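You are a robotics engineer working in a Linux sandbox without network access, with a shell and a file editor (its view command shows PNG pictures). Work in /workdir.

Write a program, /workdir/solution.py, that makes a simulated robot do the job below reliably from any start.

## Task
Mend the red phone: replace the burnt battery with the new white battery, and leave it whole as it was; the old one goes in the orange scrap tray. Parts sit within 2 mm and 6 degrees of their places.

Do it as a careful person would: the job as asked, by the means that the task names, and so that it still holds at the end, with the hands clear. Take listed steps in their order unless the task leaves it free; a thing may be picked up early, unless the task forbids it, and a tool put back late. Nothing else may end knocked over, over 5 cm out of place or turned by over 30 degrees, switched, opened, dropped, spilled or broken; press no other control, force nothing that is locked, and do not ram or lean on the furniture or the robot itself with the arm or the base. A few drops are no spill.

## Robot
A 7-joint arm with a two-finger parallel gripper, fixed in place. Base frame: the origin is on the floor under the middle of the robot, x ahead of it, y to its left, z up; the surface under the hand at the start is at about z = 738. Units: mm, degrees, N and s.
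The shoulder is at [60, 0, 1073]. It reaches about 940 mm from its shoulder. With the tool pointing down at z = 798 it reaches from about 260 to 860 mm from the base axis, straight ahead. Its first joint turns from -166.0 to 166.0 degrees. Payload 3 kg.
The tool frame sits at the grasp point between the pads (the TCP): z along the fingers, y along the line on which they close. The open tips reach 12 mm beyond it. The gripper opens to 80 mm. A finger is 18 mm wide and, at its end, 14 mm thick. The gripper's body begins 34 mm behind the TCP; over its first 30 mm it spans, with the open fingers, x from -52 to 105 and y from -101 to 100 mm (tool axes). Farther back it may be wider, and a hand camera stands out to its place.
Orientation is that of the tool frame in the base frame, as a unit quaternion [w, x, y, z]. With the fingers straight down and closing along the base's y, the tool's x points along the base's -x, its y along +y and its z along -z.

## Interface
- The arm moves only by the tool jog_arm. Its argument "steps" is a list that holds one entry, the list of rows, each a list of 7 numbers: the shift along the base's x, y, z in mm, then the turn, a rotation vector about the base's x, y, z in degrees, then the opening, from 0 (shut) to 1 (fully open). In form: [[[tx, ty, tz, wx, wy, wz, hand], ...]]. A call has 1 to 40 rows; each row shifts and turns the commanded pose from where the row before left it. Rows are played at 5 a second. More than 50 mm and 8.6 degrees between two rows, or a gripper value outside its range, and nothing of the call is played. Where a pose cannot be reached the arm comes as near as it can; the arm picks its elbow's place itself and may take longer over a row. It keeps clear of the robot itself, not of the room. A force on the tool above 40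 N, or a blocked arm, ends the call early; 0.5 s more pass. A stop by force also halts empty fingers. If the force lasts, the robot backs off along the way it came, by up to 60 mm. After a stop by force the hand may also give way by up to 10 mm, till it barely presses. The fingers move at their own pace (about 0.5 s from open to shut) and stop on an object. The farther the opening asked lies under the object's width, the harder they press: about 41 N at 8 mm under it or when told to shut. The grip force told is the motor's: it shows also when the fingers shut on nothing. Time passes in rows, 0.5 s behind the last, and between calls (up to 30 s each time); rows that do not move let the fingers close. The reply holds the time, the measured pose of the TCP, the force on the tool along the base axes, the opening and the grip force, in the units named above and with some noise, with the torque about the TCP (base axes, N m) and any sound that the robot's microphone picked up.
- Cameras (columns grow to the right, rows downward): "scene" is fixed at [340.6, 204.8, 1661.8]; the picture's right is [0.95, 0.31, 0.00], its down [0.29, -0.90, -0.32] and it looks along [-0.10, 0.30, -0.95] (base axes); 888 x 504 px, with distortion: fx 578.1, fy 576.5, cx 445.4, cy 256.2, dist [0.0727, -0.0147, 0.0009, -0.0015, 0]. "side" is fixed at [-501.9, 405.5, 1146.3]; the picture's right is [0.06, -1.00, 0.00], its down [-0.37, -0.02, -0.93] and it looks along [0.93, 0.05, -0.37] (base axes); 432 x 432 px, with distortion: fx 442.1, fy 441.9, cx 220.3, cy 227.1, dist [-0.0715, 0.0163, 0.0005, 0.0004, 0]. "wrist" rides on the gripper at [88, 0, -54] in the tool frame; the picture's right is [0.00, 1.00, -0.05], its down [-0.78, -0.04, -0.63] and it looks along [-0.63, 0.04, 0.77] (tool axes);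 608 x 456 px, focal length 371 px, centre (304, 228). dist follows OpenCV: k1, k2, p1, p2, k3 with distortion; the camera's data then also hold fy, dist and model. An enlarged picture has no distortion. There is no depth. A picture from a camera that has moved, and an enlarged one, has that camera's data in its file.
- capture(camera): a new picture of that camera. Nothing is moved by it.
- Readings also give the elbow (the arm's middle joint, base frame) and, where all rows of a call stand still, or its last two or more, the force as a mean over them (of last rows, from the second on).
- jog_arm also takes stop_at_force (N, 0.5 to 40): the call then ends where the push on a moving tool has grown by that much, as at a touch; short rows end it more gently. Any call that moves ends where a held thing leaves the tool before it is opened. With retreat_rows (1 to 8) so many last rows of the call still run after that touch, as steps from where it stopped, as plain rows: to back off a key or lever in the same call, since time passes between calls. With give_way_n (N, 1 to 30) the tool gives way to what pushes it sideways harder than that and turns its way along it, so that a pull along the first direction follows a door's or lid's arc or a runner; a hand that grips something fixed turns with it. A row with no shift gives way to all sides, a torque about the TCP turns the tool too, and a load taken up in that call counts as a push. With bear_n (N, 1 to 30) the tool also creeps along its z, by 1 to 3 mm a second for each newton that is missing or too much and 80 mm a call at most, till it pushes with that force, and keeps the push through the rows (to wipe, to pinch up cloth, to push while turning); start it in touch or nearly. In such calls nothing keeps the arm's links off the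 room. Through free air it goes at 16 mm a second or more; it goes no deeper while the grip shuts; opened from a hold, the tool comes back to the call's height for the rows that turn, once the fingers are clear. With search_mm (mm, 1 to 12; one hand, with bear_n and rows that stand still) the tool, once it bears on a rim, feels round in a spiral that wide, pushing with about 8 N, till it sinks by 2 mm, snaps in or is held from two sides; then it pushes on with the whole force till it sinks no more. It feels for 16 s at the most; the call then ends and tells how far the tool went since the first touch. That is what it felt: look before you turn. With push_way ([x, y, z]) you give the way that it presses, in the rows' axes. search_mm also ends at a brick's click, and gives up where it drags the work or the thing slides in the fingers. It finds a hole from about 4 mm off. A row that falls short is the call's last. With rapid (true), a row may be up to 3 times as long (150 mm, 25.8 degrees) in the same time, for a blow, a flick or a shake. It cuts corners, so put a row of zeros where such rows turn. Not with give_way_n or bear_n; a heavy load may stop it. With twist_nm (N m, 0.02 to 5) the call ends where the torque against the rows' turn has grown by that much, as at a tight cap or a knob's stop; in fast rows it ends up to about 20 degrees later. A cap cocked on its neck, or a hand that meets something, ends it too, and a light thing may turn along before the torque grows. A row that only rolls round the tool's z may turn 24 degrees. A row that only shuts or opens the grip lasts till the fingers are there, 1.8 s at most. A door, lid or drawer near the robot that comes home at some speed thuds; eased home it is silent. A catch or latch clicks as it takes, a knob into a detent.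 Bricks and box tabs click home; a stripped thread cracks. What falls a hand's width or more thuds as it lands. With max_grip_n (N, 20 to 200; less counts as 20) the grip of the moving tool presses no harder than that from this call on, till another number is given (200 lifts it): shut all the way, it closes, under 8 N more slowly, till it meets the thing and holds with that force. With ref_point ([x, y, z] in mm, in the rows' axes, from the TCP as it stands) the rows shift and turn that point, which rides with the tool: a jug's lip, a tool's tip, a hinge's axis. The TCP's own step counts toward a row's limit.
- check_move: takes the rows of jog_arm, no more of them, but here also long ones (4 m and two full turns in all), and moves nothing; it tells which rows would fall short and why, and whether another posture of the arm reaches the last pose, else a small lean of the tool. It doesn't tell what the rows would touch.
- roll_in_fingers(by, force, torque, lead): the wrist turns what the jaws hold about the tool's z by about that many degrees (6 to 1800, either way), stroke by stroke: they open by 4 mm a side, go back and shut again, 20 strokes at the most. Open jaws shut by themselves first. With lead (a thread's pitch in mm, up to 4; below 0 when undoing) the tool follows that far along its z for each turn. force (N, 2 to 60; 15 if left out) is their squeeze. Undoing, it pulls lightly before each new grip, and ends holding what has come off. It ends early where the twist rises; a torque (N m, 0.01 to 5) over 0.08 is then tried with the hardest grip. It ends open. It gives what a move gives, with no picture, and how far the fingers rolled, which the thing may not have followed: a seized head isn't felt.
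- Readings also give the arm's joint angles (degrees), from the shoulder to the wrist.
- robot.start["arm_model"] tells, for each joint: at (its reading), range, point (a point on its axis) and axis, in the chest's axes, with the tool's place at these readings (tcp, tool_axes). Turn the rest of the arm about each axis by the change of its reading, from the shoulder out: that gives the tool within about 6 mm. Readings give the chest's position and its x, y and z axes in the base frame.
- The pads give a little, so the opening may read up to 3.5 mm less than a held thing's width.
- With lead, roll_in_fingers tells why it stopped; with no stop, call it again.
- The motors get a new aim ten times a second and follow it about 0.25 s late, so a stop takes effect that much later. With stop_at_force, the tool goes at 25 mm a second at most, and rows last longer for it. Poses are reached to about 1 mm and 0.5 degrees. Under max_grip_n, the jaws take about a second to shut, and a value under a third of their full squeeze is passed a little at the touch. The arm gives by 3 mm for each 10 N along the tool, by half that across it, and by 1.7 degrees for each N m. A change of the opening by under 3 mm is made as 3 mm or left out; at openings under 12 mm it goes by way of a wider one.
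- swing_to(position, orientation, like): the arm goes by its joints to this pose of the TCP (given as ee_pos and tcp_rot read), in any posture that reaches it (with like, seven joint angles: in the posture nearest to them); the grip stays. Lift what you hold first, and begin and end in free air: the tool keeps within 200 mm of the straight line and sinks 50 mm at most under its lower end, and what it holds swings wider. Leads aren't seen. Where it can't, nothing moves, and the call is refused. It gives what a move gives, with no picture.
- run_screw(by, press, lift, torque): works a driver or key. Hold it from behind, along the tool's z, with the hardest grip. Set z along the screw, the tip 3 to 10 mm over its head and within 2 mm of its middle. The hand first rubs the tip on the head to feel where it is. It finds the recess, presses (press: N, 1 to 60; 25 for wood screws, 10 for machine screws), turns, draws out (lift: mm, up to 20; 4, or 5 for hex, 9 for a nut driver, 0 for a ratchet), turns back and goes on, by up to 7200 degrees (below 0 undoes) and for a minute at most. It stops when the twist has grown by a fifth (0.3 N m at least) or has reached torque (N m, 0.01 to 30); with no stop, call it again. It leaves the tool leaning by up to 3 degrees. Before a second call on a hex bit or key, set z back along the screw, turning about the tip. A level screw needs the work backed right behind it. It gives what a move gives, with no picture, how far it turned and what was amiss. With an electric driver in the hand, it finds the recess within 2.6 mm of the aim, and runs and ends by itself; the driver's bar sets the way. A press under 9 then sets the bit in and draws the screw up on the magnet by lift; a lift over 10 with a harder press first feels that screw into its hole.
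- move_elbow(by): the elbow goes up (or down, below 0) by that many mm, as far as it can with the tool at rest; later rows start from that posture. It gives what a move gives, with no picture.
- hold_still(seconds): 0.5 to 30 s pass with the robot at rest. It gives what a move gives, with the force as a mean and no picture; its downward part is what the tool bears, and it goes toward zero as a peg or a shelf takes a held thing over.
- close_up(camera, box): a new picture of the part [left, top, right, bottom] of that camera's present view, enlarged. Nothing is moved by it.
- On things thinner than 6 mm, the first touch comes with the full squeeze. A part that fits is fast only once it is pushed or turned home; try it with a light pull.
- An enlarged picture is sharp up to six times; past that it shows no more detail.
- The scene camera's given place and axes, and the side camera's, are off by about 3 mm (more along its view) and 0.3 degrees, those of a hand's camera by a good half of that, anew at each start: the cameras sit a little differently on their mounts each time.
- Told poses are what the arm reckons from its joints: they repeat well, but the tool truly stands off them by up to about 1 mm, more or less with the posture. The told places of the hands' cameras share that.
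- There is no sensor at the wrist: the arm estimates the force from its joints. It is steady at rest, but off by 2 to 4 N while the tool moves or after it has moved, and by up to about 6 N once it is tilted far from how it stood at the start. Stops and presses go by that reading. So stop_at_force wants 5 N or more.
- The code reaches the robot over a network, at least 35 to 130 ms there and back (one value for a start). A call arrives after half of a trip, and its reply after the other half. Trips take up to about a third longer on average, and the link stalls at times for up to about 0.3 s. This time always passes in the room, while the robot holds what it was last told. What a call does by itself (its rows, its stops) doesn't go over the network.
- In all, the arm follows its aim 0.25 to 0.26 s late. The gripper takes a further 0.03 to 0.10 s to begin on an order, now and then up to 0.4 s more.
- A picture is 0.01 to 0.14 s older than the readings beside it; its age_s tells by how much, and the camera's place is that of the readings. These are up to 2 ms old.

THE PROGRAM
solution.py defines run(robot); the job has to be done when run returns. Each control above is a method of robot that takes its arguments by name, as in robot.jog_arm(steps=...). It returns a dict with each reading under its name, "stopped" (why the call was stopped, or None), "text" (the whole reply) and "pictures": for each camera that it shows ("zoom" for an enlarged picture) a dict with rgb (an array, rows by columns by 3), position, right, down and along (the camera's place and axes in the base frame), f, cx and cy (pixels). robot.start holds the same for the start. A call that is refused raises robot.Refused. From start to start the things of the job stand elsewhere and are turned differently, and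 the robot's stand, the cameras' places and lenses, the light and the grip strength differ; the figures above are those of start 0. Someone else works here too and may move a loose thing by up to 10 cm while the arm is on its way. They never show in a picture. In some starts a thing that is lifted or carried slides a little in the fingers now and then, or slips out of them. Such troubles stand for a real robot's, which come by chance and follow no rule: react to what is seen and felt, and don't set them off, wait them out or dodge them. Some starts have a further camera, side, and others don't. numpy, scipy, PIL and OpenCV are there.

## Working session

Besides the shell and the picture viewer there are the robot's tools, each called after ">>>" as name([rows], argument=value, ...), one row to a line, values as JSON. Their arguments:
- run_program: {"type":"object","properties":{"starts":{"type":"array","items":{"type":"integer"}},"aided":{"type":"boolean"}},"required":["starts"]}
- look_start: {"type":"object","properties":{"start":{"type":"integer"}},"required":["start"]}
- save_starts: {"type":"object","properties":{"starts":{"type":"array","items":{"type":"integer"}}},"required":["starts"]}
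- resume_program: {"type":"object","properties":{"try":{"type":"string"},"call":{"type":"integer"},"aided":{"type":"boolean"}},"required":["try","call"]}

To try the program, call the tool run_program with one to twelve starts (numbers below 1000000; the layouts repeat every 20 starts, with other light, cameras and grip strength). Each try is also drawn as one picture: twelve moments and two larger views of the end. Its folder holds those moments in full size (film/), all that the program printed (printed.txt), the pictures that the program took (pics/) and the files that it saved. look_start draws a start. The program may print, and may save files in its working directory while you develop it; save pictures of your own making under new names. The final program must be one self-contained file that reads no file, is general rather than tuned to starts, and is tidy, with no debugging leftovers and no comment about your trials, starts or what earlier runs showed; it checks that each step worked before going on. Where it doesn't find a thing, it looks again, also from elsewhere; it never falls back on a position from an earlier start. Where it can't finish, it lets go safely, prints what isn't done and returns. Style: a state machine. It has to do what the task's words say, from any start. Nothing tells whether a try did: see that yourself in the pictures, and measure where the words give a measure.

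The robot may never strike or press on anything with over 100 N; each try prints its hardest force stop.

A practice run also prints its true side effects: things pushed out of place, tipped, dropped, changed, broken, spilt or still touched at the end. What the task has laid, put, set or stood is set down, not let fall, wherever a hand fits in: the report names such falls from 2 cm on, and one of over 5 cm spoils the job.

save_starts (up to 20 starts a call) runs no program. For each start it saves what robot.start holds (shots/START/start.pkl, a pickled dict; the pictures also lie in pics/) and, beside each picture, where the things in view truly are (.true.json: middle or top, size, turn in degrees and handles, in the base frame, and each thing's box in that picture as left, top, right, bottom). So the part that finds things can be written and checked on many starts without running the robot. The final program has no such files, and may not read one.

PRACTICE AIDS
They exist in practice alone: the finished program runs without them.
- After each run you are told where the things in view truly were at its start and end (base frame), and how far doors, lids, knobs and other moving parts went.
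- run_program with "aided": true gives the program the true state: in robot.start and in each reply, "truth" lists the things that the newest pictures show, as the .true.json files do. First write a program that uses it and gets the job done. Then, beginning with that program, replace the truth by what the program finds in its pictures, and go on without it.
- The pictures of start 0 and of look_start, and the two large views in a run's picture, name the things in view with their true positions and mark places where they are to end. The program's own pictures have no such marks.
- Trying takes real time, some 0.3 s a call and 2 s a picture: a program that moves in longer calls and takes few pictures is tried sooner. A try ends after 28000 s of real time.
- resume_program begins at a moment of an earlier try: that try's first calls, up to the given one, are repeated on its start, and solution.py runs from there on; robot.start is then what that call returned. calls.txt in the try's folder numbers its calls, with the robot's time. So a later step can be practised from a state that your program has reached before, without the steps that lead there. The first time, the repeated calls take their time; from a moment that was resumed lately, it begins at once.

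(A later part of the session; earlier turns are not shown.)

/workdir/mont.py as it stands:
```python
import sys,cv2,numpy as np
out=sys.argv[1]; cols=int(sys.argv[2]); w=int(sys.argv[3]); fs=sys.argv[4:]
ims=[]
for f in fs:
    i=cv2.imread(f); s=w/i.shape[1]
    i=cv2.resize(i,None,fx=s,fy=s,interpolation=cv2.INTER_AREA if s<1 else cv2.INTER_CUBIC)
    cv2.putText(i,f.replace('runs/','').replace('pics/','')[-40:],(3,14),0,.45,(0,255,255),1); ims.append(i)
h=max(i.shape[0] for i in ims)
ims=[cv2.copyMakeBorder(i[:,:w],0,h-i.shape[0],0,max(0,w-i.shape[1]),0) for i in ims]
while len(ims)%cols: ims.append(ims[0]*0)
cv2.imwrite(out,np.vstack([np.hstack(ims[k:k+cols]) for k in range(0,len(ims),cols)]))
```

View /workdir/pics/a.png

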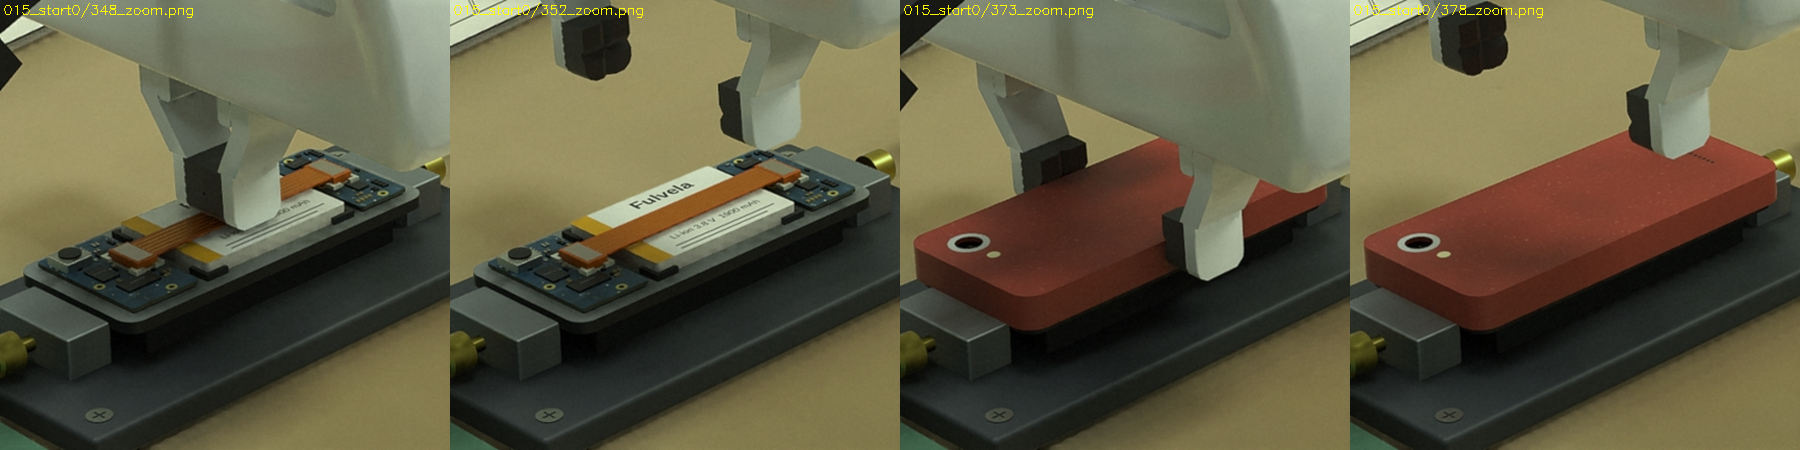

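```bash
mkdir -p /workdir/src; cd /workdir
cat > src/a_geom.py <<'E'
"""Replaces the burnt battery of the red phone and closes the phone again.

Poses are 4 x 4 matrices in the base frame, in mm.  A part's frame sits in the
middle of its top face, with z up and x along it, away from the phone's lens
end.  The hand's frame sits between the fingertips, with z up along the
fingers, y along their stroke and x away from the hand camera.
"""
from dataclasses import dataclass, field

import cv2
import numpy as np
from scipy import ndimage
from scipy.optimize import least_squares
from scipy.spatial.transform import Rotation

UP = np.array([0.0, 0.0, 1.0])
TIP = 12.0                  # the fingertips' reach beyond the TCP
FULL_OPEN = 80.0
FINGER = (18.0, 14.0)       # a fingertip's width and thickness
GRIP_N = 30
WRIST_MIDDLE = -45.0        # the middle of the last joint's range, degrees


class Trouble(Exception):
    """A step did not work; the state machine decides how to go on."""


# ---------------------------------------------------------------- geometry

def pose(xyz=(0, 0, 0), yaw=0.0, pitch=0.0, roll=0.0):
    result = np.eye(4)
    result[:3, :3] = Rotation.from_euler("ZYX", [yaw, pitch, roll], degrees=True).as_matrix()
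    result[:3, 3] = xyz
    return result


def angles(frame):
    """Yaw, pitch and roll in degrees."""
    return Rotation.from_matrix(frame[:3, :3]).as_euler("ZYX", degrees=True)


def place(frame):
    return frame[:3, 3].copy()


def yaw_of(frame):
    return float(np.degrees(np.arctan2(frame[1, 0], frame[0, 0])))


def tilt_of(frame):
    return float(np.degrees(np.arccos(np.clip(frame[2, 2], -1, 1))))


def wrap(degrees):
    return (degrees + 180.0) % 360.0 - 180.0


def moved(frame, shift):
    return pose(shift) @ frame


def at_height(frame, z):
    return moved(frame, UP * (z - frame[2, 3]))


def nudged(frame, change):
    """The frame after a shift and a turn (a rotation vector) in its own axes."""
    step = np.eye(4)
    step[:3, :3] = cv2.Rodrigues(np.radians(np.asarray(change[3:6], float)))[0]
    step[:3, 3] = change[:3]
    return frame @ step


def apply(frame, points):
    return np.asarray(points, float) @ frame[:3, :3].T + frame[:3, 3]


def between(first, second):
    """The second frame as seen from the first."""
    return np.linalg.inv(first) @ second


TOOL_TO_HAND = pose((0, 0, TIP), pitch=180)


E
cat > src/b_arm.py <<'E'
# --------------------------------------------------------------------- arm

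class Arm:
    """Moves the hand and keeps track of its aim, its readings and sounds."""

    def __init__(self, robot):
        self.robot = robot
        self.reading = robot.start
        self.aim = self.hand
        self.opening = FULL_OPEN
        self.sounds = ""
        first_joint = np.array(robot.start["arm_model"]["point"][0])
        self.shoulder = (np.array(robot.start["chest position"])
                         + first_joint @ np.array(robot.start["chest axes"]))

    @property
    def hand(self):
        tool = pose(self.reading["ee_pos"])
        tool[:3, :3] = Rotation.from_quat(np.roll(self.reading["tcp_rot"], -1)).as_matrix()
        return tool @ TOOL_TO_HAND

    @property
    def height(self):
        return self.hand[2, 3]

    @property
    def width(self):
        return self.reading["gripper_width"]

    @property
    def push(self):
        return self.reading["force"][2]

    def note(self, reply):
        self.sounds += " " + str(reply.get("heard") or "")
        if "ee_pos" in reply:
            self.reading = reply
        return reply

    def bearing(self, point):
        return float(np.degrees(np.arctan2(*(point[:2] - self.shoulder[:2])[::-1])))

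    def wrist_twist(self, frame):
        """About how far the last joint stands from the middle of its range."""
        return wrap(self.bearing(place(frame)) - yaw_of(frame) - WRIST_MIDDLE)

    def _angles(self, frame):
        """The frame's angles, with the yaw wound as the wrist can reach it."""
        result = angles(frame)
        result[0] = self.bearing(place(frame)) - WRIST_MIDDLE - self.wrist_twist(frame)
        return result

    def follow(self, path, **options):
        """Plays a list of hand poses; tells why it was stopped, or None."""
        for first in range(0, len(path), 40):
            tool, rows = self.aim @ np.linalg.inv(TOOL_TO_HAND), []
            for frame in path[first:first + 40]:
                goal = frame @ np.linalg.inv(TOOL_TO_HAND)
                shift = np.round(place(goal) - place(tool), 1)
                turn = Rotation.from_matrix(goal[:3, :3] @ tool[:3, :3].T).as_rotvec(degrees=True)
                turn = np.round(turn, 1)
                tool[:3, :3] = Rotation.from_rotvec(turn, degrees=True).as_matrix() @ tool[:3, :3]
                tool[:3, 3] += shift
                rows.append([*shift.tolist(), *turn.tolist(), float(self.opening / FULL_OPEN)])
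            reply = self.note(self.robot.jog_arm(steps=[rows], **options))
            if reply["stopped"]:
                self.aim = self.hand
                return reply["stopped"]
            self.aim = tool @ TOOL_TO_HAND
        return None

    def line(self, start, goal, step):
        """Hand poses from start to goal, at most step mm apart."""
        begin, end = self._angles(start), self._angles(goal)
        shift = place(goal) - place(start)
        count = int(max(np.linalg.norm(shift) / step, np.abs(end - begin).sum() / 8.0)) + 1
        return [pose(place(start) + shift * part, *(begin + (end - begin) * part))
                for part in np.arange(1, count + 1) / count]

    def move(self, *goals, step=30.0, opening=None, **options):
        """Goes through the goals in straight lines, with a halt at each corner."""
        if opening is not None:
            self.opening = min(opening, FULL_OPEN)
        path, start = [], self.aim
        for goal in goals:
            path += path[-1:] + self.line(start, goal, step)
            start = goal
        return self.follow(path, **options)

    def settle(self, goal, within=0.45):
        """Corrects the aim till the measured pose agrees with the goal, seen from above."""
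        for _ in range(5):
            shift = place(goal) - place(self.hand)
            turn = wrap(yaw_of(goal) - yaw_of(self.hand))
            if np.linalg.norm(shift[:2]) <= within and abs(turn) <= 0.4 and abs(shift[2]) <= 1:
                break
            shift[2] *= abs(shift[2]) > 0.7
            turn *= abs(turn) > 0.3
            self.move(moved(self.aim, np.clip(0.7 * shift, -1.5, 1.5)) @ pose(yaw=0.7 * turn))

    def lower(self, z, step=0.7, force=5.0):
        """Goes straight down to z; tells whether something was met on the way."""
        before = self.aim
        stopped = self.move(at_height(before, z), step=step, stop_at_force=force)
        if stopped and "row's line" in stopped:
            self.aim = at_height(before, self.height)
        return bool(stopped)

    def rise(self, z, step=15.0):
        if self.aim[2, 3] < z:
            self.move(at_height(self.aim, z), step=step)

    def set_fingers(self, opening):
        self.opening = min(opening, FULL_OPEN)
        self.follow([self.aim] * 2, max_grip_n=GRIP_N)


E
cat src/a_geom.py src/b_arm.py > solution.py; cat >> solution.py <<'E'
import pickle
def run(robot):
    a=Arm(robot); T={t['name']:t for t in robot.start['truth']}; D=[]
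    def snap(tag,cam='wrist'):
        r=a.note(robot.capture(camera=cam))
        for t in r['truth']: T[t['name']]=t
        D.append(dict(tag=tag,pic=r['pictures'][cam],hand=a.hand,width=a.width,truth=dict(T),joints=r['joint angles'])); print(tag,r['joint angles'],(place(a.hand)-place(a.aim)).round(1))
    def P(n): t=T[n]; return pose(t['centre'][:2]+[t['foot_top_z'][1]],t['yaw'])
    ph=P('red back cover')
    a.move(ph@pose((-25,55,320),90,33))
    snap('survey')
    a.move(ph@pose((0,0,120),180),ph@pose((0,0,40),180)); snap('c180')
    a.move(ph@pose((0,30,55),90)); snap('c90')
    a.move(ph@pose((0,0,40),0)); snap('c0')
    b=P('white battery'); b=min([b,b@pose(yaw=180)],key=lambda f:abs(a.wrist_twist(f)))
    a.move(b@pose((0,0,60)),b@pose((0,0,35))); snap('bat')
    t=P('orange scrap tray'); t=pose(place(t),yaw_of(ph)+90)
    a.move(b@pose((0,0,70)),t@pose((30,0,110))); snap('tray')
    pickle.dump(D,open('data.pkl','wb'))
E
```

```text
(no output)
```

>>> run_program(starts=[20,21,22,23,24,25,26,27,28,29], aided=true)

```text
start 20: the program crashed; ended at 4 s after 2 calls; force stops 0; side effects: none; picture: runs/016_start20/film.png
truly, at the start (base frame, mm): white battery middle [88.0, 589.0, 751.0], turned 123.0 degrees; red back cover middle [272.0, 558.0, 766.0], turned -39.0 degrees; scrap top [388.0, 396.0, 742.0], turned -40.0 degrees
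truly, at the end (base frame, mm): white battery middle [88.0, 589.0, 751.0], turned 123.0 degrees; red back cover middle [272.0, 558.0, 766.0], turned -39.0 degrees; scrap top [388.0, 396.0, 742.0], turned -40.0 degrees; leaflet middle [472.0, 769.0, 867.0], turned -29.0 degrees; green parts mat middle [130.0, 639.0, 743.0], turned -40.0 degrees; orange scrap tray middle [388.0, 396.0, 752.0], turned -40.0 degrees
Traceback (most recent call last):
  File "solution.py", line 213, in run
    snap('survey')
    ~~~~^^^^^^^^^^
  File "solution.py", line 209, in snap
    D.append(dict(tag=tag,pic=r['pictures'][cam],hand=a.hand,width=a.width,truth=dict(T),joints=r['joint angles'])); print(tag,r['joint angles'],(place(a.hand)-place(a.aim)).round(1))
                                                                                                ~^^^^^^^^^^^^^^^^
KeyError: 'joint angles'

start 21: the program crashed; ended at 3 s after 2 calls; force stops 0; side effects: none; picture: runs/016_start21/film.png
truly, at the start (base frame, mm): white battery middle [55.0, 666.0, 752.0], turned -36.0 degrees; red back cover middle [245.0, 630.0, 767.0], turned -38.0 degrees; scrap top [389.0, 516.0, 742.0], turned -39.0 degrees; green parts mat middle [78.0, 724.0, 744.0], turned -26.0 degrees
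truly, at the end (base frame, mm): white battery middle [55.0, 666.0, 752.0], turned -36.0 degrees; red back cover middle [245.0, 630.0, 767.0], turned -38.0 degrees; scrap top [389.0, 516.0, 742.0], turned -39.0 degrees; green parts mat middle [78.0, 724.0, 744.0], turned -26.0 degrees; orange scrap tray middle [389.0, 516.0, 754.0], turned -39.0 degrees; leaflet middle [463.0, 856.0, 863.0], turned -42.0 degrees
Traceback (most recent call last):
  File "solution.py", line 213, in run
    snap('survey')
    ~~~~^^^^^^^^^^
  File "solution.py", line 209, in snap
    D.append(dict(tag=tag,pic=r['pictures'][cam],hand=a.hand,width=a.width,truth=dict(T),joints=r['joint angles'])); print(tag,r['joint angles'],(place(a.hand)-place(a.aim)).round(1))
                                                                                                ~^^^^^^^^^^^^^^^^
KeyError: 'joint angles'

start 22: the program crashed; ended at 3 s after 2 calls; force stops 0; side effects: none; picture: runs/016_start22/film.png
truly, at the start (base frame, mm): white battery middle [527.0, 360.0, 758.0], turned 69.0 degrees; red back cover middle [608.0, 164.0, 774.0], turned -90.0 degrees; scrap top [494.0, 36.0, 749.0], turned -87.0 degrees; green parts mat middle [592.0, 348.0, 751.0], turned -100.0 degrees; orange scrap tray middle [494.0, 36.0, 760.0], turned -87.0 degrees; red buzzer motor middle [546.0, 557.0, 760.0], turned -83.0 degrees; camera module middle [609.0, 550.0, 760.0], turned -83.0 degrees
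truly, at the end (base frame, mm): white battery middle [527.0, 360.0, 758.0], turned 69.0 degrees; red back cover middle [608.0, 164.0, 774.0], turned -90.0 degrees; scrap top [494.0, 36.0, 749.0], turned -87.0 degrees; leaflet middle [874.0, 141.0, 871.0], turned -87.0 degrees; green parts mat middle [592.0, 348.0, 751.0], turned -100.0 degrees; orange scrap tray middle [494.0, 36.0, 760.0], turned -87.0 degrees
Traceback (most recent call last):
  File "solution.py", line 213, in run
    snap('survey')
    ~~~~^^^^^^^^^^
  File "solution.py", line 209, in snap
    D.append(dict(tag=tag,pic=r['pictures'][cam],hand=a.hand,width=a.width,truth=dict(T),joints=r['joint angles'])); print(tag,r['joint angles'],(place(a.hand)-place(a.aim)).round(1))
                                                                                                ~^^^^^^^^^^^^^^^^
KeyError: 'joint angles'

start 23: the program crashed; ended at 3 s after 2 calls; force stops 0; side effects: none; picture: runs/016_start23/film.png
truly, at the start (base frame, mm): white battery middle [130.0, 670.0, 758.0], turned -59.0 degrees; red back cover middle [327.0, 518.0, 774.0], turned -51.0 degrees; scrap top [458.0, 383.0, 749.0], turned -51.0 degrees; orange scrap tray middle [458.0, 383.0, 760.0], turned -51.0 degrees; green parts mat middle [183.0, 698.0, 750.0], turned -60.0 degrees; leaflet middle [551.0, 671.0, 872.0], turned -53.0 degrees
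truly, at the end (base frame, mm): white battery middle [130.0, 670.0, 758.0], turned -59.0 degrees; red back cover middle [327.0, 518.0, 774.0], turned -51.0 degrees; scrap top [458.0, 383.0, 749.0], turned -51.0 degrees; leaflet middle [551.0, 671.0, 872.0], turned -53.0 degrees; orange scrap tray middle [458.0, 383.0, 760.0], turned -51.0 degrees; green parts mat middle [183.0, 698.0, 750.0], turned -60.0 degrees
Traceback (most recent call last):
  File "solution.py", line 213, in run
    snap('survey')
    ~~~~^^^^^^^^^^
  File "solution.py", line 209, in snap
    D.append(dict(tag=tag,pic=r['pictures'][cam],hand=a.hand,width=a.width,truth=dict(T),joints=r['joint angles'])); print(tag,r['joint angles'],(place(a.hand)-place(a.aim)).round(1))
                                                                                                ~^^^^^^^^^^^^^^^^
KeyError: 'joint angles'

start 24: the program crashed; ended at 4 s after 2 calls; force stops 0; side effects: none; picture: runs/016_start24/film.png
truly, at the start (base frame, mm): white battery middle [77.0, 614.0, 757.0], turned -55.0 degrees; red back cover middle [292.0, 556.0, 772.0], turned -43.0 degrees; scrap top [371.0, 373.0, 748.0], turned -53.0 degrees; orange scrap tray middle [371.0, 373.0, 760.0], turned -53.0 degrees
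truly, at the end (base frame, mm): white battery middle [77.0, 614.0, 757.0], turned -55.0 degrees; red back cover middle [292.0, 556.0, 772.0], turned -43.0 degrees; scrap top [371.0, 373.0, 748.0], turned -53.0 degrees; leaflet middle [465.0, 780.0, 874.0], turned -43.0 degrees; green parts mat middle [123.0, 651.0, 749.0], turned -54.0 degrees; orange scrap tray middle [371.0, 373.0, 760.0], turned -53.0 degrees
Traceback (most recent call last):
  File "solution.py", line 213, in run
    snap('survey')
    ~~~~^^^^^^^^^^
  File "solution.py", line 209, in snap
    D.append(dict(tag=tag,pic=r['pictures'][cam],hand=a.hand,width=a.width,truth=dict(T),joints=r['joint angles'])); print(tag,r['joint angles'],(place(a.hand)-place(a.aim)).round(1))
                                                                                                ~^^^^^^^^^^^^^^^^
KeyError: 'joint angles'

start 25: the program crashed; ended at 4 s after 2 calls; force stops 0; side effects: none; picture: runs/016_start25/film.png
truly, at the start (base frame, mm): white battery middle [100.0, 650.0, 757.0], turned -26.0 degrees; red back cover middle [307.0, 580.0, 773.0], turned -44.0 degrees; scrap top [463.0, 475.0, 747.0], turned -22.0 degrees
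truly, at the end (base frame, mm): white battery middle [100.0, 650.0, 757.0], turned -26.0 degrees; red back cover middle [307.0, 580.0, 773.0], turned -44.0 degrees; scrap top [463.0, 475.0, 747.0], turned -22.0 degrees; green parts mat middle [138.0, 699.0, 749.0], turned -36.0 degrees; leaflet middle [552.0, 779.0, 874.0], turned -37.0 degrees; orange scrap tray middle [463.0, 475.0, 758.0], turned -22.0 degrees
Traceback (most recent call last):
  File "solution.py", line 213, in run
    snap('survey')
    ~~~~^^^^^^^^^^
  File "solution.py", line 209, in snap
    D.append(dict(tag=tag,pic=r['pictures'][cam],hand=a.hand,width=a.width,truth=dict(T),joints=r['joint angles'])); print(tag,r['joint angles'],(place(a.hand)-place(a.aim)).round(1))
                                                                                                ~^^^^^^^^^^^^^^^^
KeyError: 'joint angles'

start 26: the program crashed; ended at 3 s after 2 calls; force stops 0; side effects: none; picture: runs/016_start26/film.png
truly, at the start (base frame, mm): white battery middle [166.0, 556.0, 751.0], turned 160.0 degrees; red back cover middle [327.0, 487.0, 766.0], turned -49.0 degrees; scrap top [361.0, 312.0, 741.0], turned -12.0 degrees; red buzzer motor middle [-54.0, 720.0, 752.0], turned -46.0 degrees; green parts mat middle [201.0, 605.0, 743.0], turned -33.0 degrees; camera module middle [5.0, 755.0, 752.0], turned -46.0 degrees; gold aerial block middle [74.0, 788.0, 751.0], turned -46.0 degrees; blue parts mat middle [3.0, 810.0, 743.0], turned -46.0 degrees
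truly, at the end (base frame, mm): white battery middle [166.0, 556.0, 751.0], turned 160.0 degrees; red back cover middle [327.0, 487.0, 766.0], turned -49.0 degrees; scrap top [361.0, 312.0, 741.0], turned -12.0 degrees; leaflet middle [492.0, 710.0, 862.0], turned -45.0 degrees; green parts mat middle [201.0, 605.0, 743.0], turned -33.0 degrees; orange scrap tray middle [361.0, 312.0, 752.0], turned -12.0 degrees
Traceback (most recent call last):
  File "solution.py", line 213, in run
    snap('survey')
    ~~~~^^^^^^^^^^
  File "solution.py", line 209, in snap
    D.append(dict(tag=tag,pic=r['pictures'][cam],hand=a.hand,width=a.width,truth=dict(T),joints=r['joint angles'])); print(tag,r['joint angles'],(place(a.hand)-place(a.aim)).round(1))
                                                                                                ~^^^^^^^^^^^^^^^^
KeyError: 'joint angles'

start 27: the program crashed; ended at 3 s after 2 calls; force stops 0; side effects: none; picture: runs/016_start27/film.png
truly, at the start (base frame, mm): white battery middle [129.0, 590.0, 747.0], turned -65.0 degrees; red back cover middle [323.0, 462.0, 763.0], turned -47.0 degrees; scrap top [387.0, 272.0, 738.0], turned -50.0 degrees; green parts mat middle [175.0, 635.0, 739.0], turned -48.0 degrees; camera module middle [17.0, 759.0, 747.0], turned -45.0 degrees; gold aerial block middle [83.0, 794.0, 746.0], turned -45.0 degrees; red buzzer motor middle [-39.0, 722.0, 747.0], turned -45.0 degrees; orange scrap tray middle [387.0, 272.0, 750.0], turned -50.0 degrees; narrow blue board middle [122.0, 856.0, 746.0], turned -45.0 degrees; square shield can middle [44.0, 834.0, 746.0], turned -45.0 degrees; blue parts mat middle [17.0, 811.0, 739.0], turned -45.0 degrees; leaflet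 middle [569.0, 636.0, 866.0], turned -44.0 degrees
truly, at the end (base frame, mm): white battery middle [129.0, 590.0, 747.0], turned -65.0 degrees; red back cover middle [323.0, 462.0, 763.0], turned -47.0 degrees; scrap top [387.0, 272.0, 738.0], turned -50.0 degrees; leaflet middle [569.0, 636.0, 866.0], turned -44.0 degrees; green parts mat middle [175.0, 635.0, 739.0], turned -48.0 degrees; orange scrap tray middle [387.0, 272.0, 750.0], turned -50.0 degrees
Traceback (most recent call last):
  File "solution.py", line 213, in run
    snap('survey')
    ~~~~^^^^^^^^^^
  File "solution.py", line 209, in snap
    D.append(dict(tag=tag,pic=r['pictures'][cam],hand=a.hand,width=a.width,truth=dict(T),joints=r['joint angles'])); print(tag,r['joint angles'],(place(a.hand)-place(a.aim)).round(1))
                                                                                                ~^^^^^^^^^^^^^^^^
KeyError: 'joint angles'

start 28: the program crashed; ended at 3 s after 2 calls; force stops 0; side effects: none; picture: runs/016_start28/film.png
truly, at the start (base frame, mm): white battery middle [109.0, 723.0, 749.0], turned 119.0 degrees; red back cover middle [330.0, 628.0, 764.0], turned -45.0 degrees; scrap top [375.0, 415.0, 740.0], turned -42.0 degrees; orange scrap tray middle [375.0, 415.0, 752.0], turned -42.0 degrees
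truly, at the end (base frame, mm): white battery middle [109.0, 723.0, 749.0], turned 119.0 degrees; red back cover middle [330.0, 628.0, 764.0], turned -45.0 degrees; scrap top [375.0, 415.0, 740.0], turned -42.0 degrees; green parts mat middle [168.0, 760.0, 741.0], turned -57.0 degrees; leaflet middle [520.0, 857.0, 859.0], turned -41.0 degrees; orange scrap tray middle [375.0, 415.0, 752.0], turned -42.0 degrees
Traceback (most recent call last):
  File "solution.py", line 213, in run
    snap('survey')
    ~~~~^^^^^^^^^^
  File "solution.py", line 209, in snap
    D.append(dict(tag=tag,pic=r['pictures'][cam],hand=a.hand,width=a.width,truth=dict(T),joints=r['joint angles'])); print(tag,r['joint angles'],(place(a.hand)-place(a.aim)).round(1))
                                                                                                ~^^^^^^^^^^^^^^^^
KeyError: 'joint angles'

start 29: the program crashed; ended at 3 s after 2 calls; force stops 0; side effects: none; picture: runs/016_start29/film.png
truly, at the start (base frame, mm): white battery middle [132.0, 714.0, 751.0], turned 125.0 degrees; red back cover middle [296.0, 638.0, 768.0], turned -44.0 degrees; scrap top [434.0, 524.0, 742.0], turned -37.0 degrees
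truly, at the end (base frame, mm): white battery middle [132.0, 714.0, 751.0], turned 125.0 degrees; red back cover middle [296.0, 638.0, 768.0], turned -44.0 degrees; scrap top [434.0, 524.0, 742.0], turned -37.0 degrees; green parts mat middle [169.0, 768.0, 743.0], turned -31.0 degrees; leaflet middle [500.0, 824.0, 869.0], turned -43.0 degrees; orange scrap tray middle [434.0, 524.0, 753.0], turned -37.0 degrees
Traceback (most recent call last):
  File "solution.py", line 213, in run
    snap('survey')
    ~~~~^^^^^^^^^^
  File "solution.py", line 209, in snap
    D.append(dict(tag=tag,pic=r['pictures'][cam],hand=a.hand,width=a.width,truth=dict(T),joints=r['joint angles'])); print(tag,r['joint angles'],(place(a.hand)-place(a.aim)).round(1))
                                                                                                ~^^^^^^^^^^^^^^^^
KeyError: 'joint angles'
```

```bash
cd /workdir; sed -i "s/r\['joint angles'\]/a.reading.get('joint angles')/g; s/if \"ee_pos\" in reply:/if \"joint angles\" in reply:/" solution.py src/b_arm.py; sed -i "s/; print(tag,a.reading.*$//" solution.py; sed -i "s/^    pickle.dump(D/    print(robot.capture(camera='side')['text'] if abs(ph[0,3]-272)<1 else '')\n&/" solution.py; rm -rf runs/016_*
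```

```text
(no output)
```

>>> run_program(starts=[20], aided=true)

```text
start 20: the program ran to its end; ended at 24 s after 13 calls; force stops 0; side effects: none; picture: runs/017_start20/film.png
truly, at the start (base frame, mm): white battery middle [88.0, 589.0, 751.0], turned 123.0 degrees; red back cover middle [272.0, 558.0, 766.0], turned -39.0 degrees; scrap top [388.0, 396.0, 742.0], turned -40.0 degrees
truly, at the end (base frame, mm): white battery middle [88.0, 589.0, 751.0], turned 123.0 degrees; red back cover middle [272.0, 558.0, 766.0], turned -39.0 degrees; scrap top [388.0, 396.0, 742.0], turned -40.0 degrees; orange scrap tray middle [388.0, 396.0, 752.0], turned -40.0 degrees; leaflet middle [472.0, 769.0, 867.0], turned -29.0 degrees; green parts mat middle [130.0, 639.0, 743.0], turned -40.0 degrees
taken
```

```bash
cd /workdir; P=runs/017_start20/pics; ls runs/017_start20; python3 mont.py pics/a.png 3 500 $(ls $P/*wrist.png | tail -6)
```

```text
calls.txt
data.pkl
film
film.png
pics
printed.txt
solution.py
```

View /workdir/pics/a.png

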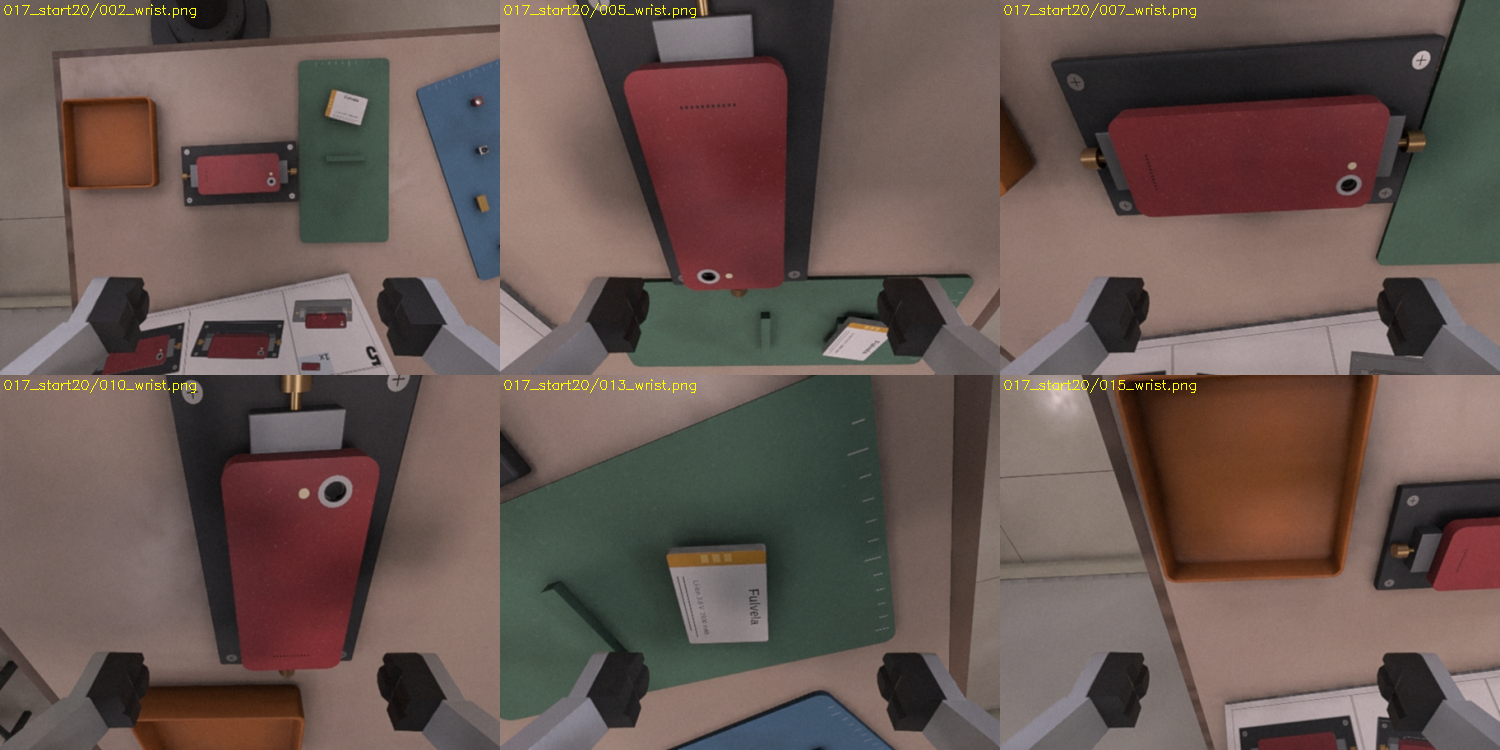

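```bash
cd /workdir && ls && ls runs && cat src/a_geom.py src/b_arm.py
```

```text
lib0.py
mont.py
pics
runs
shots
solution.py
src
start0
002_start0
003_start0
004_start0
005_start0
006_start0
007_start0
008_start0
009_start0
010_start0
011_start0
012_start0
013_start0
014_start0
015_start0
017_start20
"""Replaces the burnt battery of the red phone and closes the phone again.

Poses are 4 x 4 matrices in the base frame, in mm.  A part's frame sits in the
middle of its top face, with z up and x along it, away from the phone's lens
end.  The hand's frame sits between the fingertips, with z up along the
fingers, y along their stroke and x away from the hand camera.
"""
from dataclasses import dataclass, field

import cv2
import numpy as np
from scipy import ndimage
from scipy.optimize import least_squares
from scipy.spatial.transform import Rotation

UP = np.array([0.0, 0.0, 1.0])
TIP = 12.0                  # the fingertips' reach beyond the TCP
FULL_OPEN = 80.0
FINGER = (18.0, 14.0)       # a fingertip's width and thickness
GRIP_N = 30
WRIST_MIDDLE = -45.0        # the middle of the last joint's range, degrees


class Trouble(Exception):
    """A step did not work; the state machine decides how to go on."""


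# ---------------------------------------------------------------- geometry

def pose(xyz=(0, 0, 0), yaw=0.0, pitch=0.0, roll=0.0):
    result = np.eye(4)
    result[:3, :3] = Rotation.from_euler("ZYX", [yaw, pitch, roll], degrees=True).as_matrix()
    result[:3, 3] = xyz
    return result


def angles(frame):
    """Yaw, pitch and roll in degrees."""
    return Rotation.from_matrix(frame[:3, :3]).as_euler("ZYX", degrees=True)


def place(frame):
    return frame[:3, 3].copy()


def yaw_of(frame):
    return float(np.degrees(np.arctan2(frame[1, 0], frame[0, 0])))


def tilt_of(frame):
    return float(np.degrees(np.arccos(np.clip(frame[2, 2], -1, 1))))


def wrap(degrees):
    return (degrees + 180.0) % 360.0 - 180.0


def moved(frame, shift):
    return pose(shift) @ frame


def at_height(frame, z):
    return moved(frame, UP * (z - frame[2, 3]))


def nudged(frame, change):
    """The frame after a shift and a turn (a rotation vector) in its own axes."""
    step = np.eye(4)
    step[:3, :3] = cv2.Rodrigues(np.radians(np.asarray(change[3:6], float)))[0]
    step[:3, 3] = change[:3]
    return frame @ step


def apply(frame, points):
    return np.asarray(points, float) @ frame[:3, :3].T + frame[:3, 3]


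def between(first, second):
    """The second frame as seen from the first."""
    return np.linalg.inv(first) @ second


TOOL_TO_HAND = pose((0, 0, TIP), pitch=180)


# --------------------------------------------------------------------- arm

class Arm:
    """Moves the hand and keeps track of its aim, its readings and sounds."""

    def __init__(self, robot):
        self.robot = robot
        self.reading = robot.start
        self.aim = self.hand
        self.opening = FULL_OPEN
        self.sounds = ""
        first_joint = np.array(robot.start["arm_model"]["point"][0])
        self.shoulder = (np.array(robot.start["chest position"])
                         + first_joint @ np.array(robot.start["chest axes"]))

    @property
    def hand(self):
        tool = pose(self.reading["ee_pos"])
        tool[:3, :3] = Rotation.from_quat(np.roll(self.reading["tcp_rot"], -1)).as_matrix()
        return tool @ TOOL_TO_HAND

    @property
    def height(self):
        return self.hand[2, 3]

    @property
    def width(self):
        return self.reading["gripper_width"]

    @property
    def push(self):
        return self.reading["force"][2]

    def note(self, reply):
        self.sounds += " " + str(reply.get("heard") or "")
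        if "joint angles" in reply:
            self.reading = reply
        return reply

    def bearing(self, point):
        return float(np.degrees(np.arctan2(*(point[:2] - self.shoulder[:2])[::-1])))

    def wrist_twist(self, frame):
        """About how far the last joint stands from the middle of its range."""
        return wrap(self.bearing(place(frame)) - yaw_of(frame) - WRIST_MIDDLE)

    def _angles(self, frame):
        """The frame's angles, with the yaw wound as the wrist can reach it."""
        result = angles(frame)
        result[0] = self.bearing(place(frame)) - WRIST_MIDDLE - self.wrist_twist(frame)
        return result

    def follow(self, path, **options):
        """Plays a list of hand poses; tells why it was stopped, or None."""
        for first in range(0, len(path), 40):
            tool, rows = self.aim @ np.linalg.inv(TOOL_TO_HAND), []
            for frame in path[first:first + 40]:
                goal = frame @ np.linalg.inv(TOOL_TO_HAND)
                shift = np.round(place(goal) - place(tool), 1)
                turn = Rotation.from_matrix(goal[:3, :3] @ tool[:3, :3].T).as_rotvec(degrees=True)
                turn = np.round(turn, 1)
                tool[:3, :3] = Rotation.from_rotvec(turn, degrees=True).as_matrix() @ tool[:3, :3]
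                tool[:3, 3] += shift
                rows.append([*shift.tolist(), *turn.tolist(), float(self.opening / FULL_OPEN)])
            reply = self.note(self.robot.jog_arm(steps=[rows], **options))
            if reply["stopped"]:
                self.aim = self.hand
                return reply["stopped"]
            self.aim = tool @ TOOL_TO_HAND
        return None

    def line(self, start, goal, step):
        """Hand poses from start to goal, at most step mm apart."""
        begin, end = self._angles(start), self._angles(goal)
        shift = place(goal) - place(start)
        count = int(max(np.linalg.norm(shift) / step, np.abs(end - begin).sum() / 8.0)) + 1
        return [pose(place(start) + shift * part, *(begin + (end - begin) * part))
                for part in np.arange(1, count + 1) / count]

    def move(self, *goals, step=30.0, opening=None, **options):
        """Goes through the goals in straight lines, with a halt at each corner."""
        if opening is not None:
            self.opening = min(opening, FULL_OPEN)
        path, start = [], self.aim
        for goal in goals:
            path += path[-1:] + self.line(start, goal, step)
            start = goal
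        return self.follow(path, **options)

    def settle(self, goal, within=0.45):
        """Corrects the aim till the measured pose agrees with the goal, seen from above."""
        for _ in range(5):
            shift = place(goal) - place(self.hand)
            turn = wrap(yaw_of(goal) - yaw_of(self.hand))
            if np.linalg.norm(shift[:2]) <= within and abs(turn) <= 0.4 and abs(shift[2]) <= 1:
                break
            shift[2] *= abs(shift[2]) > 0.7
            turn *= abs(turn) > 0.3
            self.move(moved(self.aim, np.clip(0.7 * shift, -1.5, 1.5)) @ pose(yaw=0.7 * turn))

    def lower(self, z, step=0.7, force=5.0):
        """Goes straight down to z; tells whether something was met on the way."""
        before = self.aim
        stopped = self.move(at_height(before, z), step=step, stop_at_force=force)
        if stopped and "row's line" in stopped:
            self.aim = at_height(before, self.height)
        return bool(stopped)

    def rise(self, z, step=15.0):
        if self.aim[2, 3] < z:
            self.move(at_height(self.aim, z), step=step)

    def set_fingers(self, opening):
        self.opening = min(opening, FULL_OPEN)
        self.follow([self.aim] * 2, max_grip_n=GRIP_N)
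```

```bash
cd /workdir && tail -n 70 solution.py; ls src; ls runs/017_start20 runs/017_start20/pics; cat mont.py
```

```text
                return reply["stopped"]
            self.aim = tool @ TOOL_TO_HAND
        return None

    def line(self, start, goal, step):
        """Hand poses from start to goal, at most step mm apart."""
        begin, end = self._angles(start), self._angles(goal)
        shift = place(goal) - place(start)
        count = int(max(np.linalg.norm(shift) / step, np.abs(end - begin).sum() / 8.0)) + 1
        return [pose(place(start) + shift * part, *(begin + (end - begin) * part))
                for part in np.arange(1, count + 1) / count]

    def move(self, *goals, step=30.0, opening=None, **options):
        """Goes through the goals in straight lines, with a halt at each corner."""
        if opening is not None:
            self.opening = min(opening, FULL_OPEN)
        path, start = [], self.aim
        for goal in goals:
            path += path[-1:] + self.line(start, goal, step)
            start = goal
        return self.follow(path, **options)

    def settle(self, goal, within=0.45):
        """Corrects the aim till the measured pose agrees with the goal, seen from above."""
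        for _ in range(5):
            shift = place(goal) - place(self.hand)
            turn = wrap(yaw_of(goal) - yaw_of(self.hand))
            if np.linalg.norm(shift[:2]) <= within and abs(turn) <= 0.4 and abs(shift[2]) <= 1:
                break
            shift[2] *= abs(shift[2]) > 0.7
            turn *= abs(turn) > 0.3
            self.move(moved(self.aim, np.clip(0.7 * shift, -1.5, 1.5)) @ pose(yaw=0.7 * turn))

    def lower(self, z, step=0.7, force=5.0):
        """Goes straight down to z; tells whether something was met on the way."""
        before = self.aim
        stopped = self.move(at_height(before, z), step=step, stop_at_force=force)
        if stopped and "row's line" in stopped:
            self.aim = at_height(before, self.height)
        return bool(stopped)

    def rise(self, z, step=15.0):
        if self.aim[2, 3] < z:
            self.move(at_height(self.aim, z), step=step)

    def set_fingers(self, opening):
        self.opening = min(opening, FULL_OPEN)
        self.follow([self.aim] * 2, max_grip_n=GRIP_N)


import pickle
def run(robot):
    a=Arm(robot); T={t['name']:t for t in robot.start['truth']}; D=[]
    def snap(tag,cam='wrist'):
        r=a.note(robot.capture(camera=cam))
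        for t in r['truth']: T[t['name']]=t
        D.append(dict(tag=tag,pic=r['pictures'][cam],hand=a.hand,width=a.width,truth=dict(T),joints=a.reading.get('joint angles')))
    def P(n): t=T[n]; return pose(t['centre'][:2]+[t['foot_top_z'][1]],t['yaw'])
    ph=P('red back cover')
    a.move(ph@pose((-25,55,320),90,33))
    snap('survey')
    a.move(ph@pose((0,0,120),180),ph@pose((0,0,40),180)); snap('c180')
    a.move(ph@pose((0,30,55),90)); snap('c90')
    a.move(ph@pose((0,0,40),0)); snap('c0')
    b=P('white battery'); b=min([b,b@pose(yaw=180)],key=lambda f:abs(a.wrist_twist(f)))
    a.move(b@pose((0,0,60)),b@pose((0,0,35))); snap('bat')
    t=P('orange scrap tray'); t=pose(place(t),yaw_of(ph)+90)
    a.move(b@pose((0,0,70)),t@pose((30,0,110))); snap('tray')
    print(robot.capture(camera='side')['text'] if abs(ph[0,3]-272)<1 else '')
    pickle.dump(D,open('data.pkl','wb'))
a_geom.py
b_arm.py
runs/017_start20:
calls.txt
data.pkl
film
film.png
pics
printed.txt
solution.py

runs/017_start20/pics:
000_scene.json
000_scene.png
000_side.json
000_side.png
000_wrist.json
000_wrist.png
002_wrist.json
002_wrist.png
005_wrist.json
005_wrist.png
007_wrist.json
007_wrist.png
010_wrist.json
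010_wrist.png
013_wrist.json
013_wrist.png
015_wrist.json
015_wrist.png
016_side.json
016_side.png
import sys,cv2,numpy as np
out=sys.argv[1]; cols=int(sys.argv[2]); w=int(sys.argv[3]); fs=sys.argv[4:]
ims=[]
for f in fs:
    i=cv2.imread(f); s=w/i.shape[1]
    i=cv2.resize(i,None,fx=s,fy=s,interpolation=cv2.INTER_AREA if s<1 else cv2.INTER_CUBIC)
    cv2.putText(i,f.replace('runs/','').replace('pics/','')[-40:],(3,14),0,.45,(0,255,255),1); ims.append(i)
h=max(i.shape[0] for i in ims)
ims=[cv2.copyMakeBorder(i[:,:w],0,h-i.shape[0],0,max(0,w-i.shape[1]),0) for i in ims]
while len(ims)%cols: ims.append(ims[0]*0)
cv2.imwrite(out,np.vstack([np.hstack(ims[k:k+cols]) for k in range(0,len(ims),cols)]))
```

```bash
cd /workdir && python3 mont.py /tmp/m.png 3 608 runs/017_start20/pics/0{02,05,07,10,13,15}_wrist.png && cat runs/017_start20/printed.txt | tail -20; cat runs/017_start20/calls.txt | cut -c1-150
```

```text
taken
1 3.7 s jog_arm
2 3.7 s capture
3 8.3 s jog_arm
4 8.4 s capture
5 11.4 s jog_arm
6 11.4 s capture
7 14.5 s jog_arm
8 14.5 s capture
9 19.7 s jog_arm
10 19.7 s capture
11 23.5 s jog_arm
12 23.5 s capture
13 23.6 s capture
```

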